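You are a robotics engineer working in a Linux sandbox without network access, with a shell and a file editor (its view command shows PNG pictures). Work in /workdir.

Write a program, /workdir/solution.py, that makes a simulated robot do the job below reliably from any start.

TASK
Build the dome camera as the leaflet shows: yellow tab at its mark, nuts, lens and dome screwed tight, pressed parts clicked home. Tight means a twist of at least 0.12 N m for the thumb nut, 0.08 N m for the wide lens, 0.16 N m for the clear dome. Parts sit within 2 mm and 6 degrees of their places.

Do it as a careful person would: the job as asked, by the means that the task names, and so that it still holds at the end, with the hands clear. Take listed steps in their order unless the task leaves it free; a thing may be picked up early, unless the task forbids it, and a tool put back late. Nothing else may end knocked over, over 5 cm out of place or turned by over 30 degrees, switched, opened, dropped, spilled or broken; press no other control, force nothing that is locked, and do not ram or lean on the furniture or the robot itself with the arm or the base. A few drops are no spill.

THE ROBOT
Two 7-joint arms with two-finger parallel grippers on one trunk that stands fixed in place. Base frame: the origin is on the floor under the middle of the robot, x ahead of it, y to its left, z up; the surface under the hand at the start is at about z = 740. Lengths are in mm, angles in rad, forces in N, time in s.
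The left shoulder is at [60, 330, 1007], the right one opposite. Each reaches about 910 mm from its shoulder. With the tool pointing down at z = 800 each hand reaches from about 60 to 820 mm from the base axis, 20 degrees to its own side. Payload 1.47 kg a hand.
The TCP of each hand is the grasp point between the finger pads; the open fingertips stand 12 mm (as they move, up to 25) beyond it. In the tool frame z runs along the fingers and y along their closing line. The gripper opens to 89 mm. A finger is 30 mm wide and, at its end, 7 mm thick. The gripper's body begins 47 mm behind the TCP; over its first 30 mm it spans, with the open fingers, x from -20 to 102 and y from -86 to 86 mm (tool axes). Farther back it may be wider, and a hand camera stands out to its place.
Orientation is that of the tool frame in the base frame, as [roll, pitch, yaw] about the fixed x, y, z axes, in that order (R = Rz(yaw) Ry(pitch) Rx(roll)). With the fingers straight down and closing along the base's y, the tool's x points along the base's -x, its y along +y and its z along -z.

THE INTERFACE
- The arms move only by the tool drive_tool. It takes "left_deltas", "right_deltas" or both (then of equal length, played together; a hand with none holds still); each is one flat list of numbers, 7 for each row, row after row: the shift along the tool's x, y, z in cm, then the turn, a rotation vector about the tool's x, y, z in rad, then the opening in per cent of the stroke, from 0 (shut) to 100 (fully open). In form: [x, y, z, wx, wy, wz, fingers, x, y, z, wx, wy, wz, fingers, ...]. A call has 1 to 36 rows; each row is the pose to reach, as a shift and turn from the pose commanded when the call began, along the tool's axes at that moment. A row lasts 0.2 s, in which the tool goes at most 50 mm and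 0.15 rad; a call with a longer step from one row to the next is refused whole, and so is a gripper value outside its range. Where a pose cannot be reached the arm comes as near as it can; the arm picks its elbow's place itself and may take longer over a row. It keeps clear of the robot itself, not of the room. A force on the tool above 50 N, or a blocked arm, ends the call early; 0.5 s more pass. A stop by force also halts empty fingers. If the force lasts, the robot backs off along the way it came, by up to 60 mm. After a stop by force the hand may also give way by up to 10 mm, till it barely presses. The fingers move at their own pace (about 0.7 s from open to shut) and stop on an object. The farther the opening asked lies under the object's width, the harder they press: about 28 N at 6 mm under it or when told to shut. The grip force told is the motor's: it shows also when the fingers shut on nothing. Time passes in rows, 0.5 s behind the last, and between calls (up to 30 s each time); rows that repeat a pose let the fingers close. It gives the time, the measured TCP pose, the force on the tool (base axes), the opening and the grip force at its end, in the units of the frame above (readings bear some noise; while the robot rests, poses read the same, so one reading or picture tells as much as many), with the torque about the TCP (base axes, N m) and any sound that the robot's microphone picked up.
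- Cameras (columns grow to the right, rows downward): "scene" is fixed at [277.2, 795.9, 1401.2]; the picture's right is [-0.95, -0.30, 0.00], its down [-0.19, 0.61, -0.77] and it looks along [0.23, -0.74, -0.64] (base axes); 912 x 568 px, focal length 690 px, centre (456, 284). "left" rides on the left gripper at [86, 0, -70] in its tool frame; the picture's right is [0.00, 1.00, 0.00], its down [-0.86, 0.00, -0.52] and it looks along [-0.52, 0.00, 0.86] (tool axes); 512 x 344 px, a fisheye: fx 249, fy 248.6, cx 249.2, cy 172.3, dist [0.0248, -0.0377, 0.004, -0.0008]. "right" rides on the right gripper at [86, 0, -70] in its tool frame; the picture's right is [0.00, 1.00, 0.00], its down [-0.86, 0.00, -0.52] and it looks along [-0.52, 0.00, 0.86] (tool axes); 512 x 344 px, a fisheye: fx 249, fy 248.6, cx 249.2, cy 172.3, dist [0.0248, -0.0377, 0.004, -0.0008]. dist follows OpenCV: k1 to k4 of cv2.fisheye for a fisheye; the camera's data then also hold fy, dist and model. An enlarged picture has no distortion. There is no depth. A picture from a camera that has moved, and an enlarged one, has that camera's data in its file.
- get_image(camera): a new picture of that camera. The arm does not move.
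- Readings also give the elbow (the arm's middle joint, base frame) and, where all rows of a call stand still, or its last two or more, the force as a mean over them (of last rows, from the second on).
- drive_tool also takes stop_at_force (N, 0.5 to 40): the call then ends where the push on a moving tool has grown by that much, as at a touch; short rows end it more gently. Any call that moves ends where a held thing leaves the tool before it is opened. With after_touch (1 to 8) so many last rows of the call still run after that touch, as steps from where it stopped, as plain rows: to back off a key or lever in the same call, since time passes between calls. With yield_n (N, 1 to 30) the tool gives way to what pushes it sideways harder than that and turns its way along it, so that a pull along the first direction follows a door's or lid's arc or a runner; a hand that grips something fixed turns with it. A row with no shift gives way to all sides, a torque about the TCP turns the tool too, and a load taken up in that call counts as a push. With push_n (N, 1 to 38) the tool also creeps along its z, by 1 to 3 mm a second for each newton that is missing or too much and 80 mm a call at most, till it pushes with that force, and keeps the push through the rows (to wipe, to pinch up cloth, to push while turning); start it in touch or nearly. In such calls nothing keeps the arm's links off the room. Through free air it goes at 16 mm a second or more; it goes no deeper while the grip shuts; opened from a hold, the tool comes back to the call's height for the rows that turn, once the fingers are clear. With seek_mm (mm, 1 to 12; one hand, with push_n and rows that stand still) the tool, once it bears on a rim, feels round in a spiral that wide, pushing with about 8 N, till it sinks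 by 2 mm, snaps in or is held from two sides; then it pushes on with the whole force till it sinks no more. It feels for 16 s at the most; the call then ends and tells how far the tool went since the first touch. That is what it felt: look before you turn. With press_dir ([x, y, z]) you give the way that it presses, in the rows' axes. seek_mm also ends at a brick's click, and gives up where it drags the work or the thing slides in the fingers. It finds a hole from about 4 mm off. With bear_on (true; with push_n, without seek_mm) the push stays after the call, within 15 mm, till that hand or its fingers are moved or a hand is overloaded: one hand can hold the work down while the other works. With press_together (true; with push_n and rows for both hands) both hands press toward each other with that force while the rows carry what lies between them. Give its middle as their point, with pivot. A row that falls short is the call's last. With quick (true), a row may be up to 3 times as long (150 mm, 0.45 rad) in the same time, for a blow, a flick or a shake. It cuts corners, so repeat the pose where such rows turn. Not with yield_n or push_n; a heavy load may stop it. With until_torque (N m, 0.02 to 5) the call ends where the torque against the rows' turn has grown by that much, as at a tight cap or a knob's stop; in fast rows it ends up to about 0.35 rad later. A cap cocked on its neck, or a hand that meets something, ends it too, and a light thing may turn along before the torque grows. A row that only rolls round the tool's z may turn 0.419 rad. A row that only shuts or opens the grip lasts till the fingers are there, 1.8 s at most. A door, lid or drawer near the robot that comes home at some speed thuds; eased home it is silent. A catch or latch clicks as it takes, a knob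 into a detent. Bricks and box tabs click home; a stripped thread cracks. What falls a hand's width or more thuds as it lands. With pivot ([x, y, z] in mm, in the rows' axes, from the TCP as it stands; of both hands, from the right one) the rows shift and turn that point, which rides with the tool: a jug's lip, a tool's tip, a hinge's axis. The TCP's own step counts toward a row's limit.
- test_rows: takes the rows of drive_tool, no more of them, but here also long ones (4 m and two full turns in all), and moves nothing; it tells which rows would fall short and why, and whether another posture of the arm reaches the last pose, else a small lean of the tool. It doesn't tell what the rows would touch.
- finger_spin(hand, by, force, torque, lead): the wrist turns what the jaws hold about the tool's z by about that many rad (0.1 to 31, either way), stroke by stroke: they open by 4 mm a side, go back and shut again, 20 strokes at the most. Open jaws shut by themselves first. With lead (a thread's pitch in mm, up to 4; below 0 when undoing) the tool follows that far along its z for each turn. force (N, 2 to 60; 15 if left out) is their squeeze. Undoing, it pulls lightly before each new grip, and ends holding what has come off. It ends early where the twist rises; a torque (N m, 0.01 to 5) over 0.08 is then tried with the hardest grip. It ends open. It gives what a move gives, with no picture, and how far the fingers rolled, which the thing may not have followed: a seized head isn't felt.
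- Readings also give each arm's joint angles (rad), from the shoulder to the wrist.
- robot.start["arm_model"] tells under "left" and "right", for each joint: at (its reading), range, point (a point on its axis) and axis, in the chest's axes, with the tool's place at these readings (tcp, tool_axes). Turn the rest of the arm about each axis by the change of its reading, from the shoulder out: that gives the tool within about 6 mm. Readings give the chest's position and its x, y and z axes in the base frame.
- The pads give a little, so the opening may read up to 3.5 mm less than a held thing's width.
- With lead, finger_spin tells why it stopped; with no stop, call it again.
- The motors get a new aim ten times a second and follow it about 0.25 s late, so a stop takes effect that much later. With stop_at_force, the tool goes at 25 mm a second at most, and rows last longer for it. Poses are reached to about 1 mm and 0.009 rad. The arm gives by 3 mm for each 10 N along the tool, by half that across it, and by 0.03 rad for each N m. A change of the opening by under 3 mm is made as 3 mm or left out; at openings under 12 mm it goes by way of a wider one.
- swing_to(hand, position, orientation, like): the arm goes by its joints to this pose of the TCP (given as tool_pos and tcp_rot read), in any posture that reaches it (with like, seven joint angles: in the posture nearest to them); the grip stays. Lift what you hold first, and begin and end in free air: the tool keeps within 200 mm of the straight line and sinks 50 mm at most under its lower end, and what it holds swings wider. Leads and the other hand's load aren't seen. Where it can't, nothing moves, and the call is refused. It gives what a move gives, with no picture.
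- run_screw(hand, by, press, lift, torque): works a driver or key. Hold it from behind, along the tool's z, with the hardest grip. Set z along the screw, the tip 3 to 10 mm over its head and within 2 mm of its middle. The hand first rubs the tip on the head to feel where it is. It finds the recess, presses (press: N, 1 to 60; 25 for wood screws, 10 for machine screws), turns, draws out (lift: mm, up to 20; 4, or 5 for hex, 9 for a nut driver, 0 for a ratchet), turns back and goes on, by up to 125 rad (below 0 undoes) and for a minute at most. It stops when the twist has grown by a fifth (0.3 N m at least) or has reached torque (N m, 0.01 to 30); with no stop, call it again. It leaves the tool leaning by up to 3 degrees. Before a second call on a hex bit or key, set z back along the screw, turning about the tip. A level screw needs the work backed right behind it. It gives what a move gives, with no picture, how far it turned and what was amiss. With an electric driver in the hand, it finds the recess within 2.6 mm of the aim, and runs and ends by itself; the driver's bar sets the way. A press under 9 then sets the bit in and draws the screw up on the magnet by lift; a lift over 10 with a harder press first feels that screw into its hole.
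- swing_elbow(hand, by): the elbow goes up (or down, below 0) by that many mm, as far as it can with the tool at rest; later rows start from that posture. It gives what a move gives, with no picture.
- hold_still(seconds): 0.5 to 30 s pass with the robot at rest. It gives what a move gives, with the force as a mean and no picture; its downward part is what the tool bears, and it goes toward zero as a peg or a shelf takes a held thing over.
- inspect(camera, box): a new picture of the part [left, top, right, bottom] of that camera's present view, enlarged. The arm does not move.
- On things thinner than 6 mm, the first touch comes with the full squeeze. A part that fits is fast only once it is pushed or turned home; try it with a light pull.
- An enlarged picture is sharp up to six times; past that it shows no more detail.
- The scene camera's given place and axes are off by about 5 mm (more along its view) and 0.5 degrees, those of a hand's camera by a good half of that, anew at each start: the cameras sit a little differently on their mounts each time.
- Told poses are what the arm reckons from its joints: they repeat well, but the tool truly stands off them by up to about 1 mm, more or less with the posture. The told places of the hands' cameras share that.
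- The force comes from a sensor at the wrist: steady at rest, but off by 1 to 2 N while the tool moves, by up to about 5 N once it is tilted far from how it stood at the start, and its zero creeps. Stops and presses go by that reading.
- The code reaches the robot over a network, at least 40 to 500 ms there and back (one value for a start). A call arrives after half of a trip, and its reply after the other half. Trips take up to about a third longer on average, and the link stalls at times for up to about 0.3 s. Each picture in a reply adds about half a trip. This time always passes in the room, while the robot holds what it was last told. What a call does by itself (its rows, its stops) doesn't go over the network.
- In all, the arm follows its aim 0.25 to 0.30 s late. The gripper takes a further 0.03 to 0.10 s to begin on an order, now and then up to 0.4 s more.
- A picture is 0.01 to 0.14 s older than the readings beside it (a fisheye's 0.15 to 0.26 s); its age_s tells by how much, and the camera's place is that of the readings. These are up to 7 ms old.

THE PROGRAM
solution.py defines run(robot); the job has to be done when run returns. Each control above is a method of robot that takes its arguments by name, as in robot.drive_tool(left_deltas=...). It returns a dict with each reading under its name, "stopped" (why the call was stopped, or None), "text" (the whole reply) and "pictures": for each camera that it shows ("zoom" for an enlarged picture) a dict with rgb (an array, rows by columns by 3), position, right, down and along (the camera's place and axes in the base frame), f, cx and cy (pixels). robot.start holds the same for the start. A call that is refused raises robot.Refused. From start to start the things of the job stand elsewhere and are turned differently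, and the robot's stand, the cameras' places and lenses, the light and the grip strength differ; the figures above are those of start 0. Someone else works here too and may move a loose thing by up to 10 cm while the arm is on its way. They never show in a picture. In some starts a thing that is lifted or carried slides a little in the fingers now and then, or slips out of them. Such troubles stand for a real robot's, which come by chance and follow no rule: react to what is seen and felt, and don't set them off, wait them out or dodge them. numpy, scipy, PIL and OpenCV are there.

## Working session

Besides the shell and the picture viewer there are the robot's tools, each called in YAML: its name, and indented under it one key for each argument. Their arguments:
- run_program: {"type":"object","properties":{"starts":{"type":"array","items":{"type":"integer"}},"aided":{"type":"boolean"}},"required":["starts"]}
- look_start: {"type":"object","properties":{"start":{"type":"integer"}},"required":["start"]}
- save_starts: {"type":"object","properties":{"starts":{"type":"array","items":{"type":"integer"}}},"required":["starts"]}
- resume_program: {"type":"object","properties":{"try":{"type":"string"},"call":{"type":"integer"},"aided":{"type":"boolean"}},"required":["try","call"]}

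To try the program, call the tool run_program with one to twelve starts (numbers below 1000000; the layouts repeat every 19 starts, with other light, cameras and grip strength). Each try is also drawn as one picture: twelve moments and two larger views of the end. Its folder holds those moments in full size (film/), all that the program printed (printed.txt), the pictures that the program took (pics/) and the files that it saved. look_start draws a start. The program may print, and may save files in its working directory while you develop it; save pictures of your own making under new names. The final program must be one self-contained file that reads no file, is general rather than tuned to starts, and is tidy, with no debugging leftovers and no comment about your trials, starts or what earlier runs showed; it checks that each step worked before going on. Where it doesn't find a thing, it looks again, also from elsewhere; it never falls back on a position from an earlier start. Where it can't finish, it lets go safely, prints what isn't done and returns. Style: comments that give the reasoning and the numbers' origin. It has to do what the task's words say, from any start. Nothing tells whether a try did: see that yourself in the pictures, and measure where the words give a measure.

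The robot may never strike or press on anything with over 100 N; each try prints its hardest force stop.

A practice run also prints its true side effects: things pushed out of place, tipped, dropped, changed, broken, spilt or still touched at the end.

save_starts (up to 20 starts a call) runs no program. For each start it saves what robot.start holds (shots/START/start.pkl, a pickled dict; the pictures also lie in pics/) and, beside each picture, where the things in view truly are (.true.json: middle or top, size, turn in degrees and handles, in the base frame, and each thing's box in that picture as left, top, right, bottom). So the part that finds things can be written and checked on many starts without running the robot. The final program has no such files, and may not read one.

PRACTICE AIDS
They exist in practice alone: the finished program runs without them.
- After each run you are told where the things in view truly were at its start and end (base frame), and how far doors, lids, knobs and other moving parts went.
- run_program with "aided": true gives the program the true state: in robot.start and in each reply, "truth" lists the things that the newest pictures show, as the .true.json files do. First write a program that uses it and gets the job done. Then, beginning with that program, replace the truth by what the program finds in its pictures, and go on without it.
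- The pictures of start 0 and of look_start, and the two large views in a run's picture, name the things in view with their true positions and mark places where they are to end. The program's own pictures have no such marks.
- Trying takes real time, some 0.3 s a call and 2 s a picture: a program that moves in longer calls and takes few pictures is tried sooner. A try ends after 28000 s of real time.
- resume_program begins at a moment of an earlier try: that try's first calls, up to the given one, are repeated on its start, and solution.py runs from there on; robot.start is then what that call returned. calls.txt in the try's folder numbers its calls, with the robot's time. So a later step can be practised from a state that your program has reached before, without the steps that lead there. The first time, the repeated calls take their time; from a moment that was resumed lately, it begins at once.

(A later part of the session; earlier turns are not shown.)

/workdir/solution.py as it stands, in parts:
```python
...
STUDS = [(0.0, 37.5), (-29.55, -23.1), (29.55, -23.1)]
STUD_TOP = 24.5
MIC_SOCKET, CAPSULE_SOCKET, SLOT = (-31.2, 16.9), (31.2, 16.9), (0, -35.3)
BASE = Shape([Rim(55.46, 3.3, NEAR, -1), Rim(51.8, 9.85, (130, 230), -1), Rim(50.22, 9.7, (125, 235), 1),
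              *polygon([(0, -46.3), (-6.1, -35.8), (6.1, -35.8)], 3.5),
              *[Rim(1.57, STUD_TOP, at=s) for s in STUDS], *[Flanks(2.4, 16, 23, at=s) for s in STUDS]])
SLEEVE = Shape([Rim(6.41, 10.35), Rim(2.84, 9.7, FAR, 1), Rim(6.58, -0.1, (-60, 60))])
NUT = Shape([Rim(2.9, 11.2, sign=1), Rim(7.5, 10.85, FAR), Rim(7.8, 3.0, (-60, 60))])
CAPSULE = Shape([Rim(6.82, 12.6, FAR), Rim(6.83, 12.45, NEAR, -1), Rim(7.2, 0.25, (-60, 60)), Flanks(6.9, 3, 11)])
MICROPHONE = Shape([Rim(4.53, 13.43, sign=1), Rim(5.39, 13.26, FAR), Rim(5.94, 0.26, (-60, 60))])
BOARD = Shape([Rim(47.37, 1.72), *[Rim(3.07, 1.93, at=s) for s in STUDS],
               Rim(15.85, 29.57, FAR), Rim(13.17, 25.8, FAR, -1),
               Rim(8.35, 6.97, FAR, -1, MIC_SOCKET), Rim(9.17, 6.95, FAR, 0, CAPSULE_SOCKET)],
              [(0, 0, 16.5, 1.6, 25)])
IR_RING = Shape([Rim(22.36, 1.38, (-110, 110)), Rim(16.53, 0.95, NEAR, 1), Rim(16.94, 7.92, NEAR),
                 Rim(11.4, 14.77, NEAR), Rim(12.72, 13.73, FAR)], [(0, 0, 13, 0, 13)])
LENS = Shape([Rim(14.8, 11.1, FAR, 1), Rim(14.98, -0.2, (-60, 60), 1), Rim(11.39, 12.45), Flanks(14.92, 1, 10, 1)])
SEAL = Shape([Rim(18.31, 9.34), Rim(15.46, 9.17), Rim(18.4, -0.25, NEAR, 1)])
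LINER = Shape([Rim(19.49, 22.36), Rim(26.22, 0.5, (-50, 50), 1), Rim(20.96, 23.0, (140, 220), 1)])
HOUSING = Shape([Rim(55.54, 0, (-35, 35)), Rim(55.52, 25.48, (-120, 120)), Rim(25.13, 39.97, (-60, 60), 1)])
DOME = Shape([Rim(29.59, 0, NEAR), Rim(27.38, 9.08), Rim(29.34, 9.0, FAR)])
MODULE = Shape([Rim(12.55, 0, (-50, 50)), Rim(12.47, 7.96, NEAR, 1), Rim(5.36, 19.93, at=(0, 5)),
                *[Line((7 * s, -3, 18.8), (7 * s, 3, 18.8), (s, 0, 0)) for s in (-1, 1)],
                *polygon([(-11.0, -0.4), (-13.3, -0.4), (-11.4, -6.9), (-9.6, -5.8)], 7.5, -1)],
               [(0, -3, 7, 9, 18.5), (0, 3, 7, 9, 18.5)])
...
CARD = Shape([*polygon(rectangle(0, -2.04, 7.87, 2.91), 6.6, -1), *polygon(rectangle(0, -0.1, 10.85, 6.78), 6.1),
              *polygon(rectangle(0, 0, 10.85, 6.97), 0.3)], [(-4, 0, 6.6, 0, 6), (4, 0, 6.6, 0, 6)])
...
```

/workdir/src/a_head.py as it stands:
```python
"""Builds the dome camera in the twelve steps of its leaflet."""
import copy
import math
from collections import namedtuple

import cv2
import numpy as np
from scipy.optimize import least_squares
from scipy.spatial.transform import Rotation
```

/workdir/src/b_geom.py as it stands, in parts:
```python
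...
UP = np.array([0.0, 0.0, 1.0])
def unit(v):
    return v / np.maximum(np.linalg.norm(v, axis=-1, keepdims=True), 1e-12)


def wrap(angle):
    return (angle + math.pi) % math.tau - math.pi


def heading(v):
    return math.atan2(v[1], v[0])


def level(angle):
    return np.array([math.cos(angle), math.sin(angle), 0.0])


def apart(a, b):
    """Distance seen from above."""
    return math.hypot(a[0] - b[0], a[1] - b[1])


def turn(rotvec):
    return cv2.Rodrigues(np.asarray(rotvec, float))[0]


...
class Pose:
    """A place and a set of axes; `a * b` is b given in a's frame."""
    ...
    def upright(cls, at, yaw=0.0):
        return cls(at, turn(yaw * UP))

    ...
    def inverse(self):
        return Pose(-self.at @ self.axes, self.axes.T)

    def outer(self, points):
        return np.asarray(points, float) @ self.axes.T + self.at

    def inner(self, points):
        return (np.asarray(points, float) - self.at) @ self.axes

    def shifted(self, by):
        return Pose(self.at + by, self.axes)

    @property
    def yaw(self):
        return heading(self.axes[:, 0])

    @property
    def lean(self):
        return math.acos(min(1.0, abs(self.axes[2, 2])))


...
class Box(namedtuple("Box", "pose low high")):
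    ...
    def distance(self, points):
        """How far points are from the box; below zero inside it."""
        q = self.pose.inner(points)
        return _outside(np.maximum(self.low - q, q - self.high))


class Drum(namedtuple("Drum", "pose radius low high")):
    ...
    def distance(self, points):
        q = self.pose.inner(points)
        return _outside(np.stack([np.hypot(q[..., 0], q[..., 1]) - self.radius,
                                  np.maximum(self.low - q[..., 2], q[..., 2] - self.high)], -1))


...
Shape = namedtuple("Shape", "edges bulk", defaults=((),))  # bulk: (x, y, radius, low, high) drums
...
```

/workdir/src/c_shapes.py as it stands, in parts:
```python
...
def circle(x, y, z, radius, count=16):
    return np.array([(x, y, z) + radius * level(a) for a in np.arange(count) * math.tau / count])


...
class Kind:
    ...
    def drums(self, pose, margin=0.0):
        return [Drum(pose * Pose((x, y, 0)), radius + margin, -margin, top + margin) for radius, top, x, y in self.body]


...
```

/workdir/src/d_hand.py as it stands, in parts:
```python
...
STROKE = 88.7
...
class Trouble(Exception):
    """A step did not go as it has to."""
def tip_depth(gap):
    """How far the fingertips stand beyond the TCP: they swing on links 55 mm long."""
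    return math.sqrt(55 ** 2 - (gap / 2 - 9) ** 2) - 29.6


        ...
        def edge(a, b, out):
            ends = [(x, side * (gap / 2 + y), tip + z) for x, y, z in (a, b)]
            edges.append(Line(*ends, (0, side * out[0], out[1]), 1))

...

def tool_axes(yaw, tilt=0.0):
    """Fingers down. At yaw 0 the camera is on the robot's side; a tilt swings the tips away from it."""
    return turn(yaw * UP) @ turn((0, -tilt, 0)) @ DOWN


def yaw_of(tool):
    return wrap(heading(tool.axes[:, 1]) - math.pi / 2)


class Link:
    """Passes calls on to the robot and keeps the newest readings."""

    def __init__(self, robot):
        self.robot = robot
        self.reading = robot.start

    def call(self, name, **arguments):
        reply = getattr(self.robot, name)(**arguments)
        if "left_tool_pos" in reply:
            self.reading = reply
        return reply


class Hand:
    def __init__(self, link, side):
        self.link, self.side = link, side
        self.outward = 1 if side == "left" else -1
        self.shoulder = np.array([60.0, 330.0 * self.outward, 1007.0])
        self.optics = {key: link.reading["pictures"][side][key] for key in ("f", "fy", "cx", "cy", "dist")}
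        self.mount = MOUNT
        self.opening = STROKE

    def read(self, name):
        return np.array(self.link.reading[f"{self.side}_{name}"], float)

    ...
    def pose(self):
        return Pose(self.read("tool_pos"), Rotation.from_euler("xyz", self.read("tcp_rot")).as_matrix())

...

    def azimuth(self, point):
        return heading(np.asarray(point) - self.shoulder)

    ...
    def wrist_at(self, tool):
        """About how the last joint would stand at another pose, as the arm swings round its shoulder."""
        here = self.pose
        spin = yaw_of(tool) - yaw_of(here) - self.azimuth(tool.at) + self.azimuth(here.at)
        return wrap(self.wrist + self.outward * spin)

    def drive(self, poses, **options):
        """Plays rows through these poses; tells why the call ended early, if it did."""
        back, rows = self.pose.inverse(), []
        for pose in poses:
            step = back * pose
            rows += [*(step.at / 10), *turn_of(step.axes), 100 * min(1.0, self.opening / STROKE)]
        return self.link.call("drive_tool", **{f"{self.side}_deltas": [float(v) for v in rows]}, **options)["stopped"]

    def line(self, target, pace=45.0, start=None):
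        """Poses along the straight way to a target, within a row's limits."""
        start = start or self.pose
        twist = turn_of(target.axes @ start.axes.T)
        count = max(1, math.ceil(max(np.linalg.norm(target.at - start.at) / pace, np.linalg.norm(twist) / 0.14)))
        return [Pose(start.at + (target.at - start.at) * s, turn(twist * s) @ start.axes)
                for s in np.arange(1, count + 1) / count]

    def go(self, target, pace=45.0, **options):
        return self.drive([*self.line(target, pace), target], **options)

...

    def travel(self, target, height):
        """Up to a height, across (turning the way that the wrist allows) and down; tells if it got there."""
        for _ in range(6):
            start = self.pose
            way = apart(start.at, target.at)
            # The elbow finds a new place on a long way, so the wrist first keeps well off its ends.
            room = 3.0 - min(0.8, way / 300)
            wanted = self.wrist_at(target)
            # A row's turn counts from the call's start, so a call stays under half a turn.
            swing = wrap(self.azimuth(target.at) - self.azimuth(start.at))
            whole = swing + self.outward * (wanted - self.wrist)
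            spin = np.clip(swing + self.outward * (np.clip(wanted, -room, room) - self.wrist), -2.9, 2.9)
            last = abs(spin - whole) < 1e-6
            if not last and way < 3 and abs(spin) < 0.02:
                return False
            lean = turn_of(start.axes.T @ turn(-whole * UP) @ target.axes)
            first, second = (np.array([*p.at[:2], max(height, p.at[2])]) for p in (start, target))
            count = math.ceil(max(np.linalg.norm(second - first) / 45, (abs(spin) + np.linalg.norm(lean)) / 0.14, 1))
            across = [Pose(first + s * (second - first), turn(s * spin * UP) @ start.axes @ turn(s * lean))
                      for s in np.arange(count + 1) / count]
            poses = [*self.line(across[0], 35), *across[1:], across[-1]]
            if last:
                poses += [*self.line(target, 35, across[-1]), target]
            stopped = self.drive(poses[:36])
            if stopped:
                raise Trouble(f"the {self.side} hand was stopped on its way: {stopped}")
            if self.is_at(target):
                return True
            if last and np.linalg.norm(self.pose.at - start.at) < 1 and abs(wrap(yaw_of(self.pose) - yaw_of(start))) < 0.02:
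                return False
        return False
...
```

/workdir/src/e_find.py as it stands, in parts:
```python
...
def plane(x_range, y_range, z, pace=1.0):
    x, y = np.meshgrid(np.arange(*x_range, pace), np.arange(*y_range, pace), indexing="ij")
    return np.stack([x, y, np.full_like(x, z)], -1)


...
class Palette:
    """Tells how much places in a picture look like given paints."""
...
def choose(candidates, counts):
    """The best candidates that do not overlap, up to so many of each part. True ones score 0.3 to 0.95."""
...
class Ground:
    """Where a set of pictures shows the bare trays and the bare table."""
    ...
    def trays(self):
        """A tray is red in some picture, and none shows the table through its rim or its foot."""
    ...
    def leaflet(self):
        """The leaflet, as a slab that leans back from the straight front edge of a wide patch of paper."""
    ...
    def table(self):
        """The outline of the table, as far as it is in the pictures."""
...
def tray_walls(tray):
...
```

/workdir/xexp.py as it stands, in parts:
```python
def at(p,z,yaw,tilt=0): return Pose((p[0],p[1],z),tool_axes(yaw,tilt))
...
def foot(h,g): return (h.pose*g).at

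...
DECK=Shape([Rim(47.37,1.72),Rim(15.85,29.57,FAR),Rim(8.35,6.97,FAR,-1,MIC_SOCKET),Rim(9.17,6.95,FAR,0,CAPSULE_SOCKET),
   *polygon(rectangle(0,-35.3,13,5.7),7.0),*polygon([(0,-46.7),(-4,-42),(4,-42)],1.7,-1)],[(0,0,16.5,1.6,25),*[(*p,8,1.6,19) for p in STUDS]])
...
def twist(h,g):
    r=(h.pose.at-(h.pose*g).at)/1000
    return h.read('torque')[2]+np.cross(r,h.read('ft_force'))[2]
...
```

View /workdir/tmp/m.png

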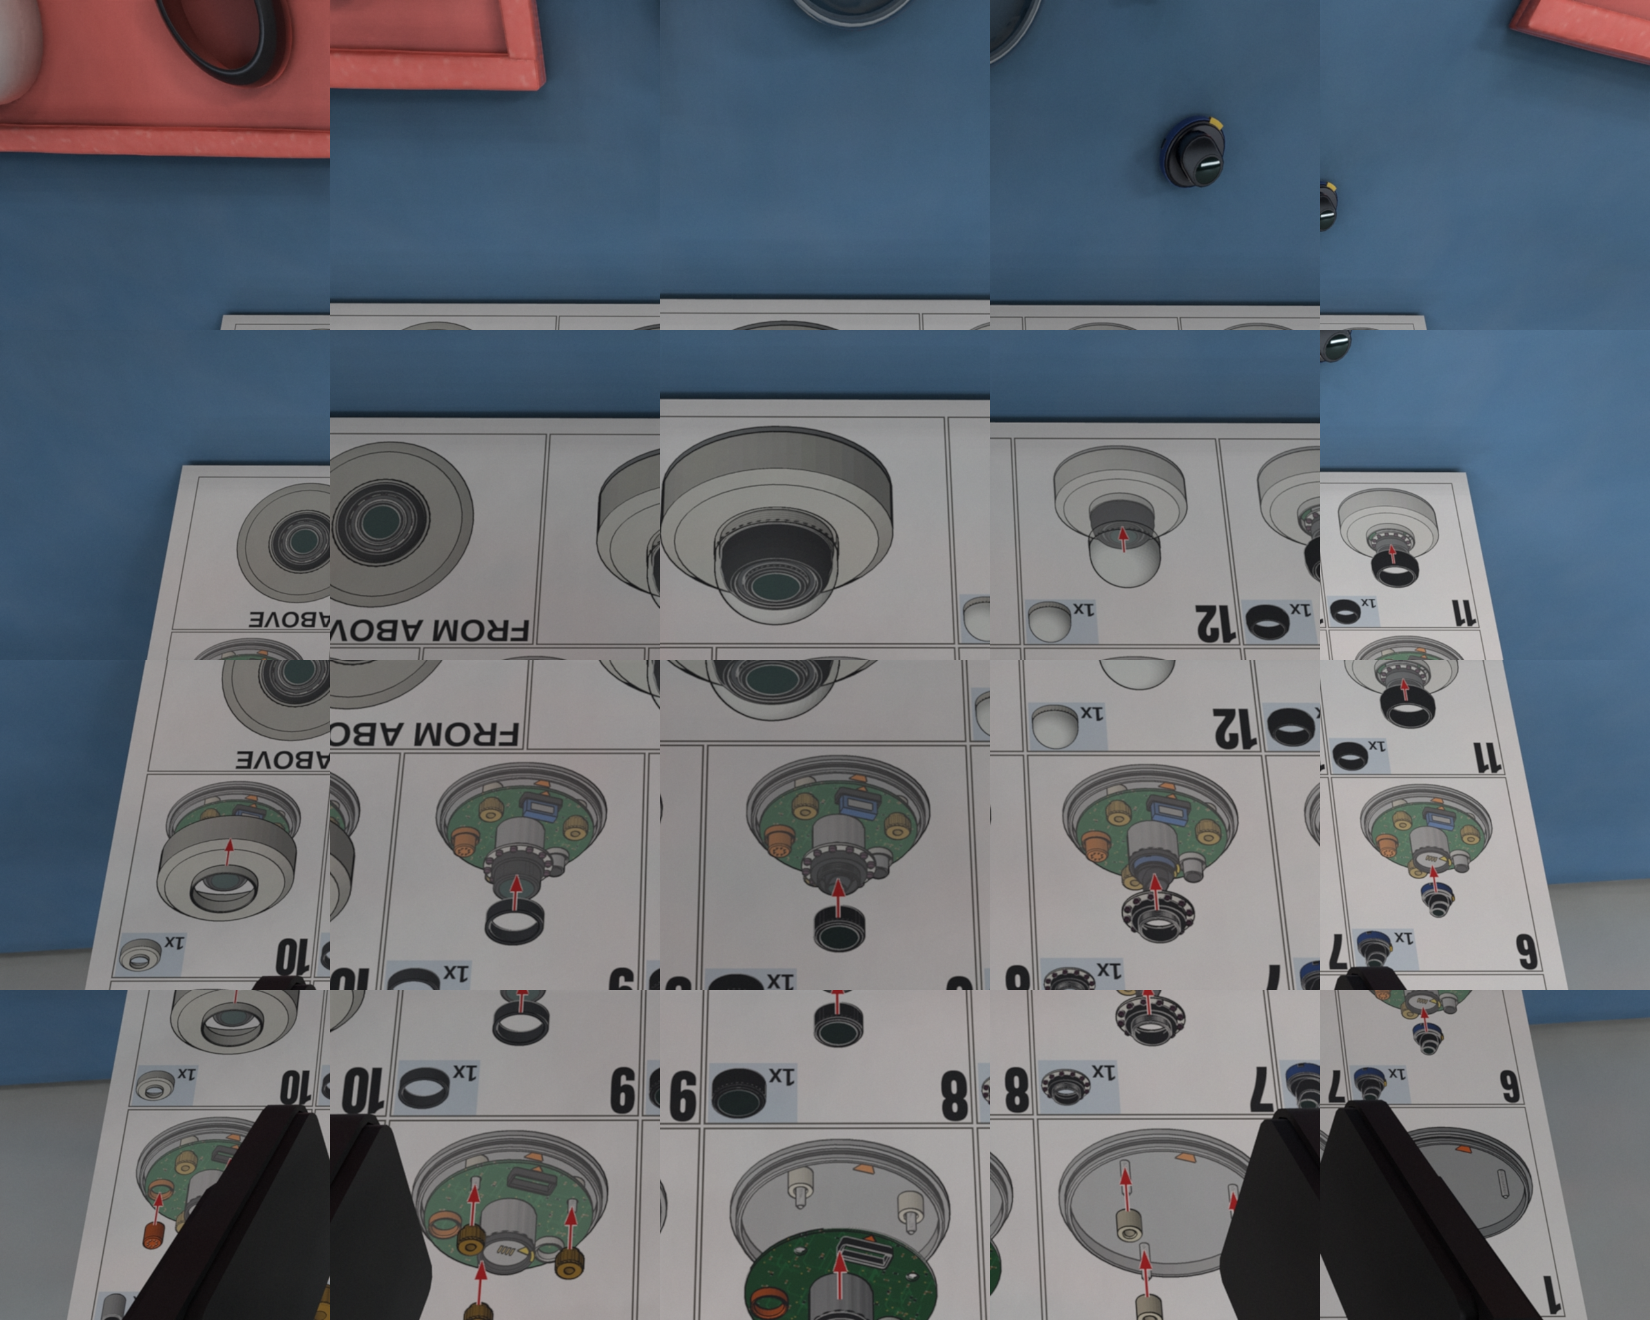

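```bash
cd /workdir && python3 - <<'EOF'
import re
p='src/b_geom.py'; s=open(p).read()
s=s.replace('''    @property
    def yaw(self):
        return heading(self.axes[:, 0])
''','''    def at_height(self, z):
        return Pose((*self.at[:2], z), self.axes)

    def swung(self, point, angle):
        """This pose turned about the upright line through a point."""
        spin = turn(angle * UP)
        return Pose(point + spin @ (self.at - point), spin @ self.axes)

    @property
    def yaw(self):
        return heading(self.axes[:, 0])
''')
open(p,'w').write(s)

p='src/d_hand.py'; s=open(p).read()
s=s.replace('''def tool_axes(yaw, tilt=0.0):''','''def hand_points(gap):
    """Points on the fingers, and on the gripper's body, its camera and the wrist (tool frame)."""
    tip, half = tip_depth(gap), max(60, 42 + gap / 2)
    fingers = [(x, side * (gap / 2 + y), tip - z) for side in (-1, 1)
               for xs, ys, zs in ((np.linspace(-15.5, 15.5, 7), (0, 7), (0, 7, 16, 30)), ((-8, 0, 8), (14,), (10, 20, 32)))
               for x in xs for y in ys for z in zs]
    body = [*[(x, y, z) for x in (-22, 22) for y in np.linspace(-half, half, 7) for z in (-47, -77)],
            *[(x, y, z) for x in (45, 75, 105) for y in (-25, 25) for z in (-47, -100)],
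            *np.concatenate([circle(0, 0, z, 48, 8) for z in (-120, -200, -280)])]
    return np.array(fingers), np.array(body)


def tool_axes(yaw, tilt=0.0):''')
s=s.replace('''    """Passes calls on to the robot and keeps the newest readings."""

    def __init__(self, robot):
        self.robot = robot
        self.reading = robot.start

    def call(self, name, **arguments):
        reply = getattr(self.robot, name)(**arguments)
''','''    """Passes calls on to the robot, keeps the newest readings and counts the clicks that it hears."""

    def __init__(self, robot):
        self.robot, self.reading, self.clicks = robot, robot.start, 0

    def call(self, name, **arguments):
        try:
            reply = getattr(self.robot, name)(**arguments)
        except self.robot.Refused as refusal:
            raise Trouble(f"a move was refused: {refusal}") from refusal
        self.clicks += bool(re.search(r"^heard:.*(snap|click)", reply["text"], re.MULTILINE))
''')
s=s.replace('''        self.opening = STROKE

    def read''','''        self.opening = STROKE
        self.load = None

    def read''')
s=s.replace('''    def azimuth(self, point):''','''    def twist(self, point):
        """The torque (N m) on the tool about the upright line through a point."""
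        return self.read("torque")[2] + np.cross((self.pose.at - point) / 1000, self.read("ft_force"))[2]

    def azimuth(self, point):''')
s=s.replace('''    def drive(self, poses, **options):''','''    def effort(self, tool):
        """How ill a pose suits this arm: 0 at ease, about 100 at the end of its reach or of its wrist's turn."""
        out, along = level(self.azimuth(tool.at)), tool.axes[:, 2]
        # By the arm's model the wrist's middle lies 287 mm behind the TCP and 76 mm aside, and it gets
        # at most 649 mm from the shoulder.
        wrist = tool.at - 287 * along - 76 * unit(out - (out @ along) * along)
        askew = along[:2] - max(0.0, along @ out) * out[:2]
        excess = ((np.linalg.norm(wrist - self.shoulder) - 600) / 5, (abs(self.wrist_at(tool)) - 2.5) / 0.07,
                  np.linalg.norm(askew) / 0.15, (-self.outward * tool.at[1] - 120) / 10)
        return float((np.maximum(excess, 0) ** 2).sum())

    def hanging(self, x, y, z):
        """A pose with the fingers down and the camera on the robot's side, as far as the wrist allows."""
        return Pose((x, y, z), tool_axes(self.outward * max(0.0, self.outward * self.azimuth((x, y, z)) + 0.15)))

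    def drive(self, poses, **options):''')
s=s.replace('''    def travel(self, target, height):
''','''    def settle_at(self, target, within=0.3):
        """Comes closer to a pose than one move does. The joints stick, so each try starts 2 mm above it."""
        for _ in range(3):
            if apart(self.pose.at, target.at) > within:
                self.drive([target.shifted(2 * UP), target, target])

    def lower(self, target, pace, enough=1.5):
        """Goes down to a pose unless it meets something; tells how far above the pose it stays."""
        # The force reads up to 2 N off in motion, so a stop that comes early is tried once more.
        for force in (4, 6):
            way = np.linalg.norm(target.at - self.pose.at)
            self.go(target, max(pace, way / 34), stop_at_force=force)
            if self.pose.at[2] - target.at[2] < enough:
                break
        return self.pose.at[2] - target.at[2]

    def push(self, force):
        """The shift that presses straight down with a force: the arm gives 0.5 mm for each N, partly outward."""
        return -0.5 * force * (UP + 0.3 * level(self.azimuth(self.pose.at)))

    def press(self, most):
        """Presses down harder step by step until something clicks; tells at what force, if it did."""
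        clicks, zero, moved = self.link.clicks, self.read("ft_force"), np.zeros(3)
        force = np.zeros(3)
        for _ in range(18):
            # Giving way to the side keeps the light work from sliding off under the push.
            step = self.push(0.9 * min(7.0, most + 1 - force[2])) + 0.2 * force * (1, 1, 0)
            if self.drive([self.pose.shifted(share * step) for share in (0.5, 1, 1)]):
                moved *= 0
                break
            moved += step
            force = self.read("ft_force") - zero
            if self.link.clicks > clicks or force[2] > most - 1:
                break
        self.drive([self.pose.shifted(-share * moved) for share in (0.5, 1, 1)])
        return force[2] if self.link.clicks > clicks else None

    def travel(self, target, height, pace=45.0):
''')
s=s.replace("np.linalg.norm(second - first) / 45,","np.linalg.norm(second - first) / pace,")
s=s.replace("poses = [*self.line(across[0], 35), *across[1:], across[-1]]","poses = [*self.line(across[0], 0.6 * pace), *across[1:], across[-1]]")
s=s.replace("poses += [*self.line(target, 35, across[-1]), target]","poses += [*self.line(target, 0.6 * pace, across[-1]), target]")
s=s.replace("for _ in range(6):\n            start = self.pose","for _ in range(8):\n            start = self.pose")
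open(p,'w').write(s)
p='src/a_head.py'; s=open(p).read()
s=s.replace("import math\n","import math\nimport re\n")
open(p,'w').write(s)
EOF
cat > src/f_bench.py <<'EOF'
# ----------------------------------------------------------------------------------------------
# How each part is held, where it goes and how it is fastened
# ----------------------------------------------------------------------------------------------
TURNS = np.arange(24) * math.tau / 24
Grip = namedtuple("Grip", "width held toll")  # held: the part's pose in the tool frame


def grip_at(width, point, yaw=0.0, tilt=0.0, offset=0.0):
    """The grip that puts a point of the part between the fingertips, `offset` mm from their middle."""
    axes = tool_axes(yaw, tilt)
    held = Pose(point - axes @ (offset, 0, tip_depth(width)), axes).inverse()
    return Grip(width, held, (offset / 8) ** 2 + 10 * abs(tilt))


def grips_of(width, tips, yaws=(0.0,)):
    """Grips with the fingertips so high over a part's foot: off their middle near a wall, leaning to reach far."""
    return [grip_at(width, max(tips, 1.5 + 7.5 * tilt) * UP, yaw, tilt, offset) for yaw in yaws
            for tilt, offset in ((0, 0), (0, -8), (0, 8), (0, -12), (0, 12), (0.2, 8), (0.35, 8))]


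ENDS = (-math.pi / 2, math.pi / 2)
GRIPS = {
    SLEEVE: grips_of(13, 4.5), BOARD: grips_of(32, 14, TURNS), NUT: grips_of(15, 2.5),
    FLAT_CARD: grips_of(21.7, 1.5, ENDS), CARD: grips_of(21.7, 7.5, ENDS), CAPSULE: grips_of(14, 7),
    MICROPHONE: grips_of(11.8, 7), MODULE: grips_of(14, 11, ENDS), IR_RING: grips_of(25.6, 9.5),
    LENS: grips_of(30, 4.5), HOUSING: grips_of(54.3, 34.5), LINER: grips_of(53, 5), DOME: grips_of(59, 2),
    # The seal squashes, so one corner of the fingers takes it by the upper half of its wall.
    SEAL: [grip_at(2.4, np.array([0, y, 5.3]), 0, -math.pi / 4, -15.5) for y in (-17, 17)],
    # The base is wider than the jaws open: they take two of its studs, or later the board's column.
    BASE: [grip_at(63.9, np.array([*np.add(STUDS[i - 1], STUDS[i]) / 2, 16.5]),
                   heading(np.subtract(STUDS[i], STUDS[i - 1])) + end) for i in range(3) for end in ENDS],
    DECK: [grip_at(32, 36 * UP, yaw) for yaw in TURNS],
}
# Taken at a slant of 55 degrees, the flat card can be tipped by 78 degrees, from where it falls on its edge.
TIPPING_GRIP = grip_at(21.7, np.array([0, -2.55, 1.3]), -math.pi / 2, math.radians(-55), -15.5)
TIPPED = Pose((0, 6.95, 0), turn((math.radians(-78), 0, 0))) * Pose((0, -6.95, 0))
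STOOD = Pose.upright((0, 10.2, 0), math.pi)

# A push fit: the fingertips, so far apart, press on the part so high over its foot.
Push = namedtuple("Push", "gap z")
# A thread. The fingers turn it with their tips at height z and `offset` mm off its axis, by `swing` rad to
# either side, for about `angle` rad till the twist reaches `snug`. It is then tightened to `tight`, a quarter or
# more over the task's figure, while the other hand's fingertips bear on `hold` (radius, height).
Thread = namedtuple("Thread", "width z offset swing angle snug tight hold")
NUT_THREAD = Thread(15, 23.6, 9, 1.1, 44, 0.05, 0.15, (0, 49.6))
LENS_THREAD = Thread(30, 59, 8, 1.5, 19, 0.05, 0.12, (23.5, 45.3))
DOME_THREAD = Thread(59, 44, 8, 1.5, 19, 0.075, 0.22, (41, 37))
# Heights are those of the part's foot over the base's: it ends at `seat`, stands at `entry` if it misses its
# way in, and sinks to `rest` under a light push.
Step = namedtuple("Step", "kind seat entry rest fastening", defaults=(None,))
STEPS = [
    *[Step(SLEEVE, (*stud, 4.6), STUD_TOP, 7) for stud in STUDS],
    Step(BOARD, (0, 0, 15), STUD_TOP, 15),
    *[Step(NUT, (*stud, 16.7), STUD_TOP, 22, NUT_THREAD) for stud in STUDS],
    Step(CARD, (*SLOT, 16.7), 22, 17.3, Push(0, 14)),
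    Step(CAPSULE, (*ORANGE_SOCKET, 17), 22, 17.5, Push(0, 12.8)),
    Step(MICROPHONE, (*WHITE_SOCKET, 17), 22, 17.5, Push(0, 13.5)),
    Step(MODULE, (0, 0, 41), 44.6, 41.7, Push(0, 20.2)),
    Step(IR_RING, (0, 0, 45), 62, 46, Push(28, 8)),
    Step(LENS, (0, 0, 53.5), 61, 56, LENS_THREAD),
    Step(SEAL, (0, 0, 53), 66, 60.5, Push(32, 9.5)),
    Step(HOUSING, (0, 0, 4), 10, 5, Push(58, 32)),
    Step(LINER, (0, 0, 41), 45, 42, Push(34, 23)),
    Step(DOME, (0, 0, 37), 46, 43, DOME_THREAD),
]


# ----------------------------------------------------------------------------------------------
# What stands where, and which grip has room
# ----------------------------------------------------------------------------------------------
Plan = namedtuple("Plan", "cost hand grip thing start goal")


class Bench:
    def __init__(self):
        self.trays, self.leaflet, self.table = [], [], None
        self.loose, self.fitted, self.work = [], [], None
        self.postures = [kind for kind in POSTURES if kind is not CARD]
        self.failures = []

    @property
    def stage(self):
        kinds = [step.kind for step in self.fitted]
        return SHELL if HOUSING in kinds else DECK if BOARD in kinds else BASE

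    def floor(self, point):
        in_tray = any(tray.distance(np.array([*point[:2], TRAY_FLOOR])) < -5 for tray in self.trays)
        return TRAY_FLOOR if in_tray else TABLE

    def learn(self, views):
        """Takes all places from a set of pictures; gives the kinds that are wanted but not found."""
        ground = Ground(views)
        self.trays, self.leaflet, self.table = ground.trays(), ground.leaflet(), ground.table()
        counts = {kind: kind.count - sum(step.kind is kind for step in self.fitted) for kind in [*PARTS, self.stage]}
        kinds = [kind for kind in [*self.postures, self.stage] if counts[kind.part]]
        things = choose([thing for view in views for thing in Palette(view).things(kinds, self.floor)], counts)
        self.loose = [thing for thing in things if thing.kind is not self.stage]
        self.work = next((thing.pose for thing in things if thing.kind is self.stage), None)
        return [kind for kind in counts if sum(thing.kind.part is kind for thing in things) < counts[kind]]

    def forget(self, thing):
        self.loose = [other for other in self.loose if other is not thing]

    def work_shape(self):
        """The work's outline, with the small parts on it as things that hide some of it."""
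        bulk = [(x + step.seat[0], y + step.seat[1], radius - 0.1, step.seat[2], step.seat[2] + top)
                for step in self.fitted if step.kind not in (BOARD, HOUSING) for radius, top, x, y in step.kind.body]
        return Shape(self.stage.shape.edges, [*self.stage.shape.bulk, *bulk])

    def solids(self, without=None):
        """All that stands on the table, but for the leaflet and one thing."""
        solids = [wall for tray in self.trays for wall in tray_walls(tray)]
        solids += [drum for thing in self.loose if thing is not without for drum in thing.kind.drums(thing.pose)]
        if self.work and not (without and without.kind is self.stage):
            solids += BASE.drums(self.work)
            solids += [drum for step in self.fitted for drum in step.kind.drums(self.work * Pose(step.seat))]
        return solids

    def top_along(self, start, end, radius):
        """The height of the tallest thing within a radius of a straight way."""
        way = np.linspace(start, end, 40)
        tops = [max(map(self.floor, way))]
        for solid in self.solids():
            way[:, 2] = top = solid.pose.at[2] + np.ravel(solid.high)[-1]
            if solid.distance(way).min() < radius:
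                tops.append(top)
        return max(tops)

    def off_leaflet(self, tool):
        """The pose, drawn back from the leaflet as far as the hand needs to turn round (its body is 135 mm long)."""
        for slab in self.leaflet:
            lack = 145 - slab.distance(tool.at + 47 * UP)
            if lack > 0:
                tool = tool.shifted(-lack / math.cos(LEAFLET_LEAN) * level(slab.pose.yaw))
        return tool

    def crowding(self, tools, gap, solids):
        """For each pose, how much the fingers lack of 6 mm of room, and the hand's body of 16 mm."""
        fingers, body = hand_points(gap)
        points = np.array([tool.outer(np.r_[fingers, body]) for tool in tools])
        wanted = np.r_[np.full(len(fingers), 6.0), np.full(len(body), 16.0)]
        near = [solid for solid in solids if solid.distance(tools[0].at) < 220]
        return sum((np.maximum(wanted - solid.distance(points), 0).max(1) ** 2 for solid in [*near, *self.leaflet]),
                   np.zeros(len(tools)))

    def costs(self, hand, grip, poses, solids):
        """What speaks against holding a part at each of some poses, those that have failed before included."""
        tools = [pose * grip.held.inverse() for pose in poses]
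        failed = [sum(side == hand.side and apart(tool.at, old.at) < 20 and abs(wrap(yaw_of(tool) - yaw_of(old))) < 0.5
                      for side, old in self.failures) for tool in tools]
        return self.crowding(tools, grip.width + 7, solids) + [hand.effort(t) for t in tools] + 25 * np.array(failed)

    def plan(self, thing, goals, hands, grips):
        """The best hand and grip to take a thing to one of some poses. A round thing counts as turned any way."""
        starts = [thing.pose] if thing.kind.marks else [Pose.upright(thing.pose.at, yaw) for yaw in TURNS]
        solids, plans = self.solids(thing), []
        for hand in hands:
            for grip in grips:
                first, second = (self.costs(hand, grip, poses, solids) for poses in (starts, goals))
                wrists = [[hand.wrist_at(pose * grip.held.inverse()) for pose in poses] for poses in (starts, goals)]
                # Of ways that are equally good, that with the least turning is the quickest.
                cost = first[:, None] + second + 0.3 * np.abs(np.subtract.outer(*wrists)) + grip.toll
                i, j = np.unravel_index(cost.argmin(), cost.shape)
                plans.append(Plan(cost[i, j], hand, grip, thing, starts[i], goals[j]))
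        return min(plans, key=lambda plan: plan.cost)

    def unease(self, spots, thing, hands):
        """What speaks against places for a thing: too little room, the leaflet, or a long reach for either hand."""
        points = spots * (1, 1, 0) + (TRAY_FLOOR + 1) * UP
        room = np.min([solid.distance(points) for solid in self.solids(thing)]
                      + [[cv2.pointPolygonTest(self.table, (x, y), True) for x, y, _ in spots]], 0) - thing.kind.radius
        lacks = [(30 - room) / 3, *[(np.linalg.norm((spots - hand.shoulder)[:, :2], axis=1) - 630) / 5 for hand in hands],
                 *[(120 - slab.distance(points)) / 5 for slab in self.leaflet]]
        return (np.maximum(lacks, 0) ** 2).sum(0)

    def free_spots(self, thing, hands):
        """Places for a thing that these hands reach, the best and then the nearest first."""
        spots = plane((350, 640), (-400, 401), TABLE, 10).reshape(-1, 3)
        order = np.argsort(self.unease(spots, thing, hands) + 0.01 * np.linalg.norm(spots - thing.pose.at, axis=1))
        return [np.array([*spot[:2], self.floor(spot)]) for spot in spots[order[:200]]]


EOF
```

```text
(no output)
```

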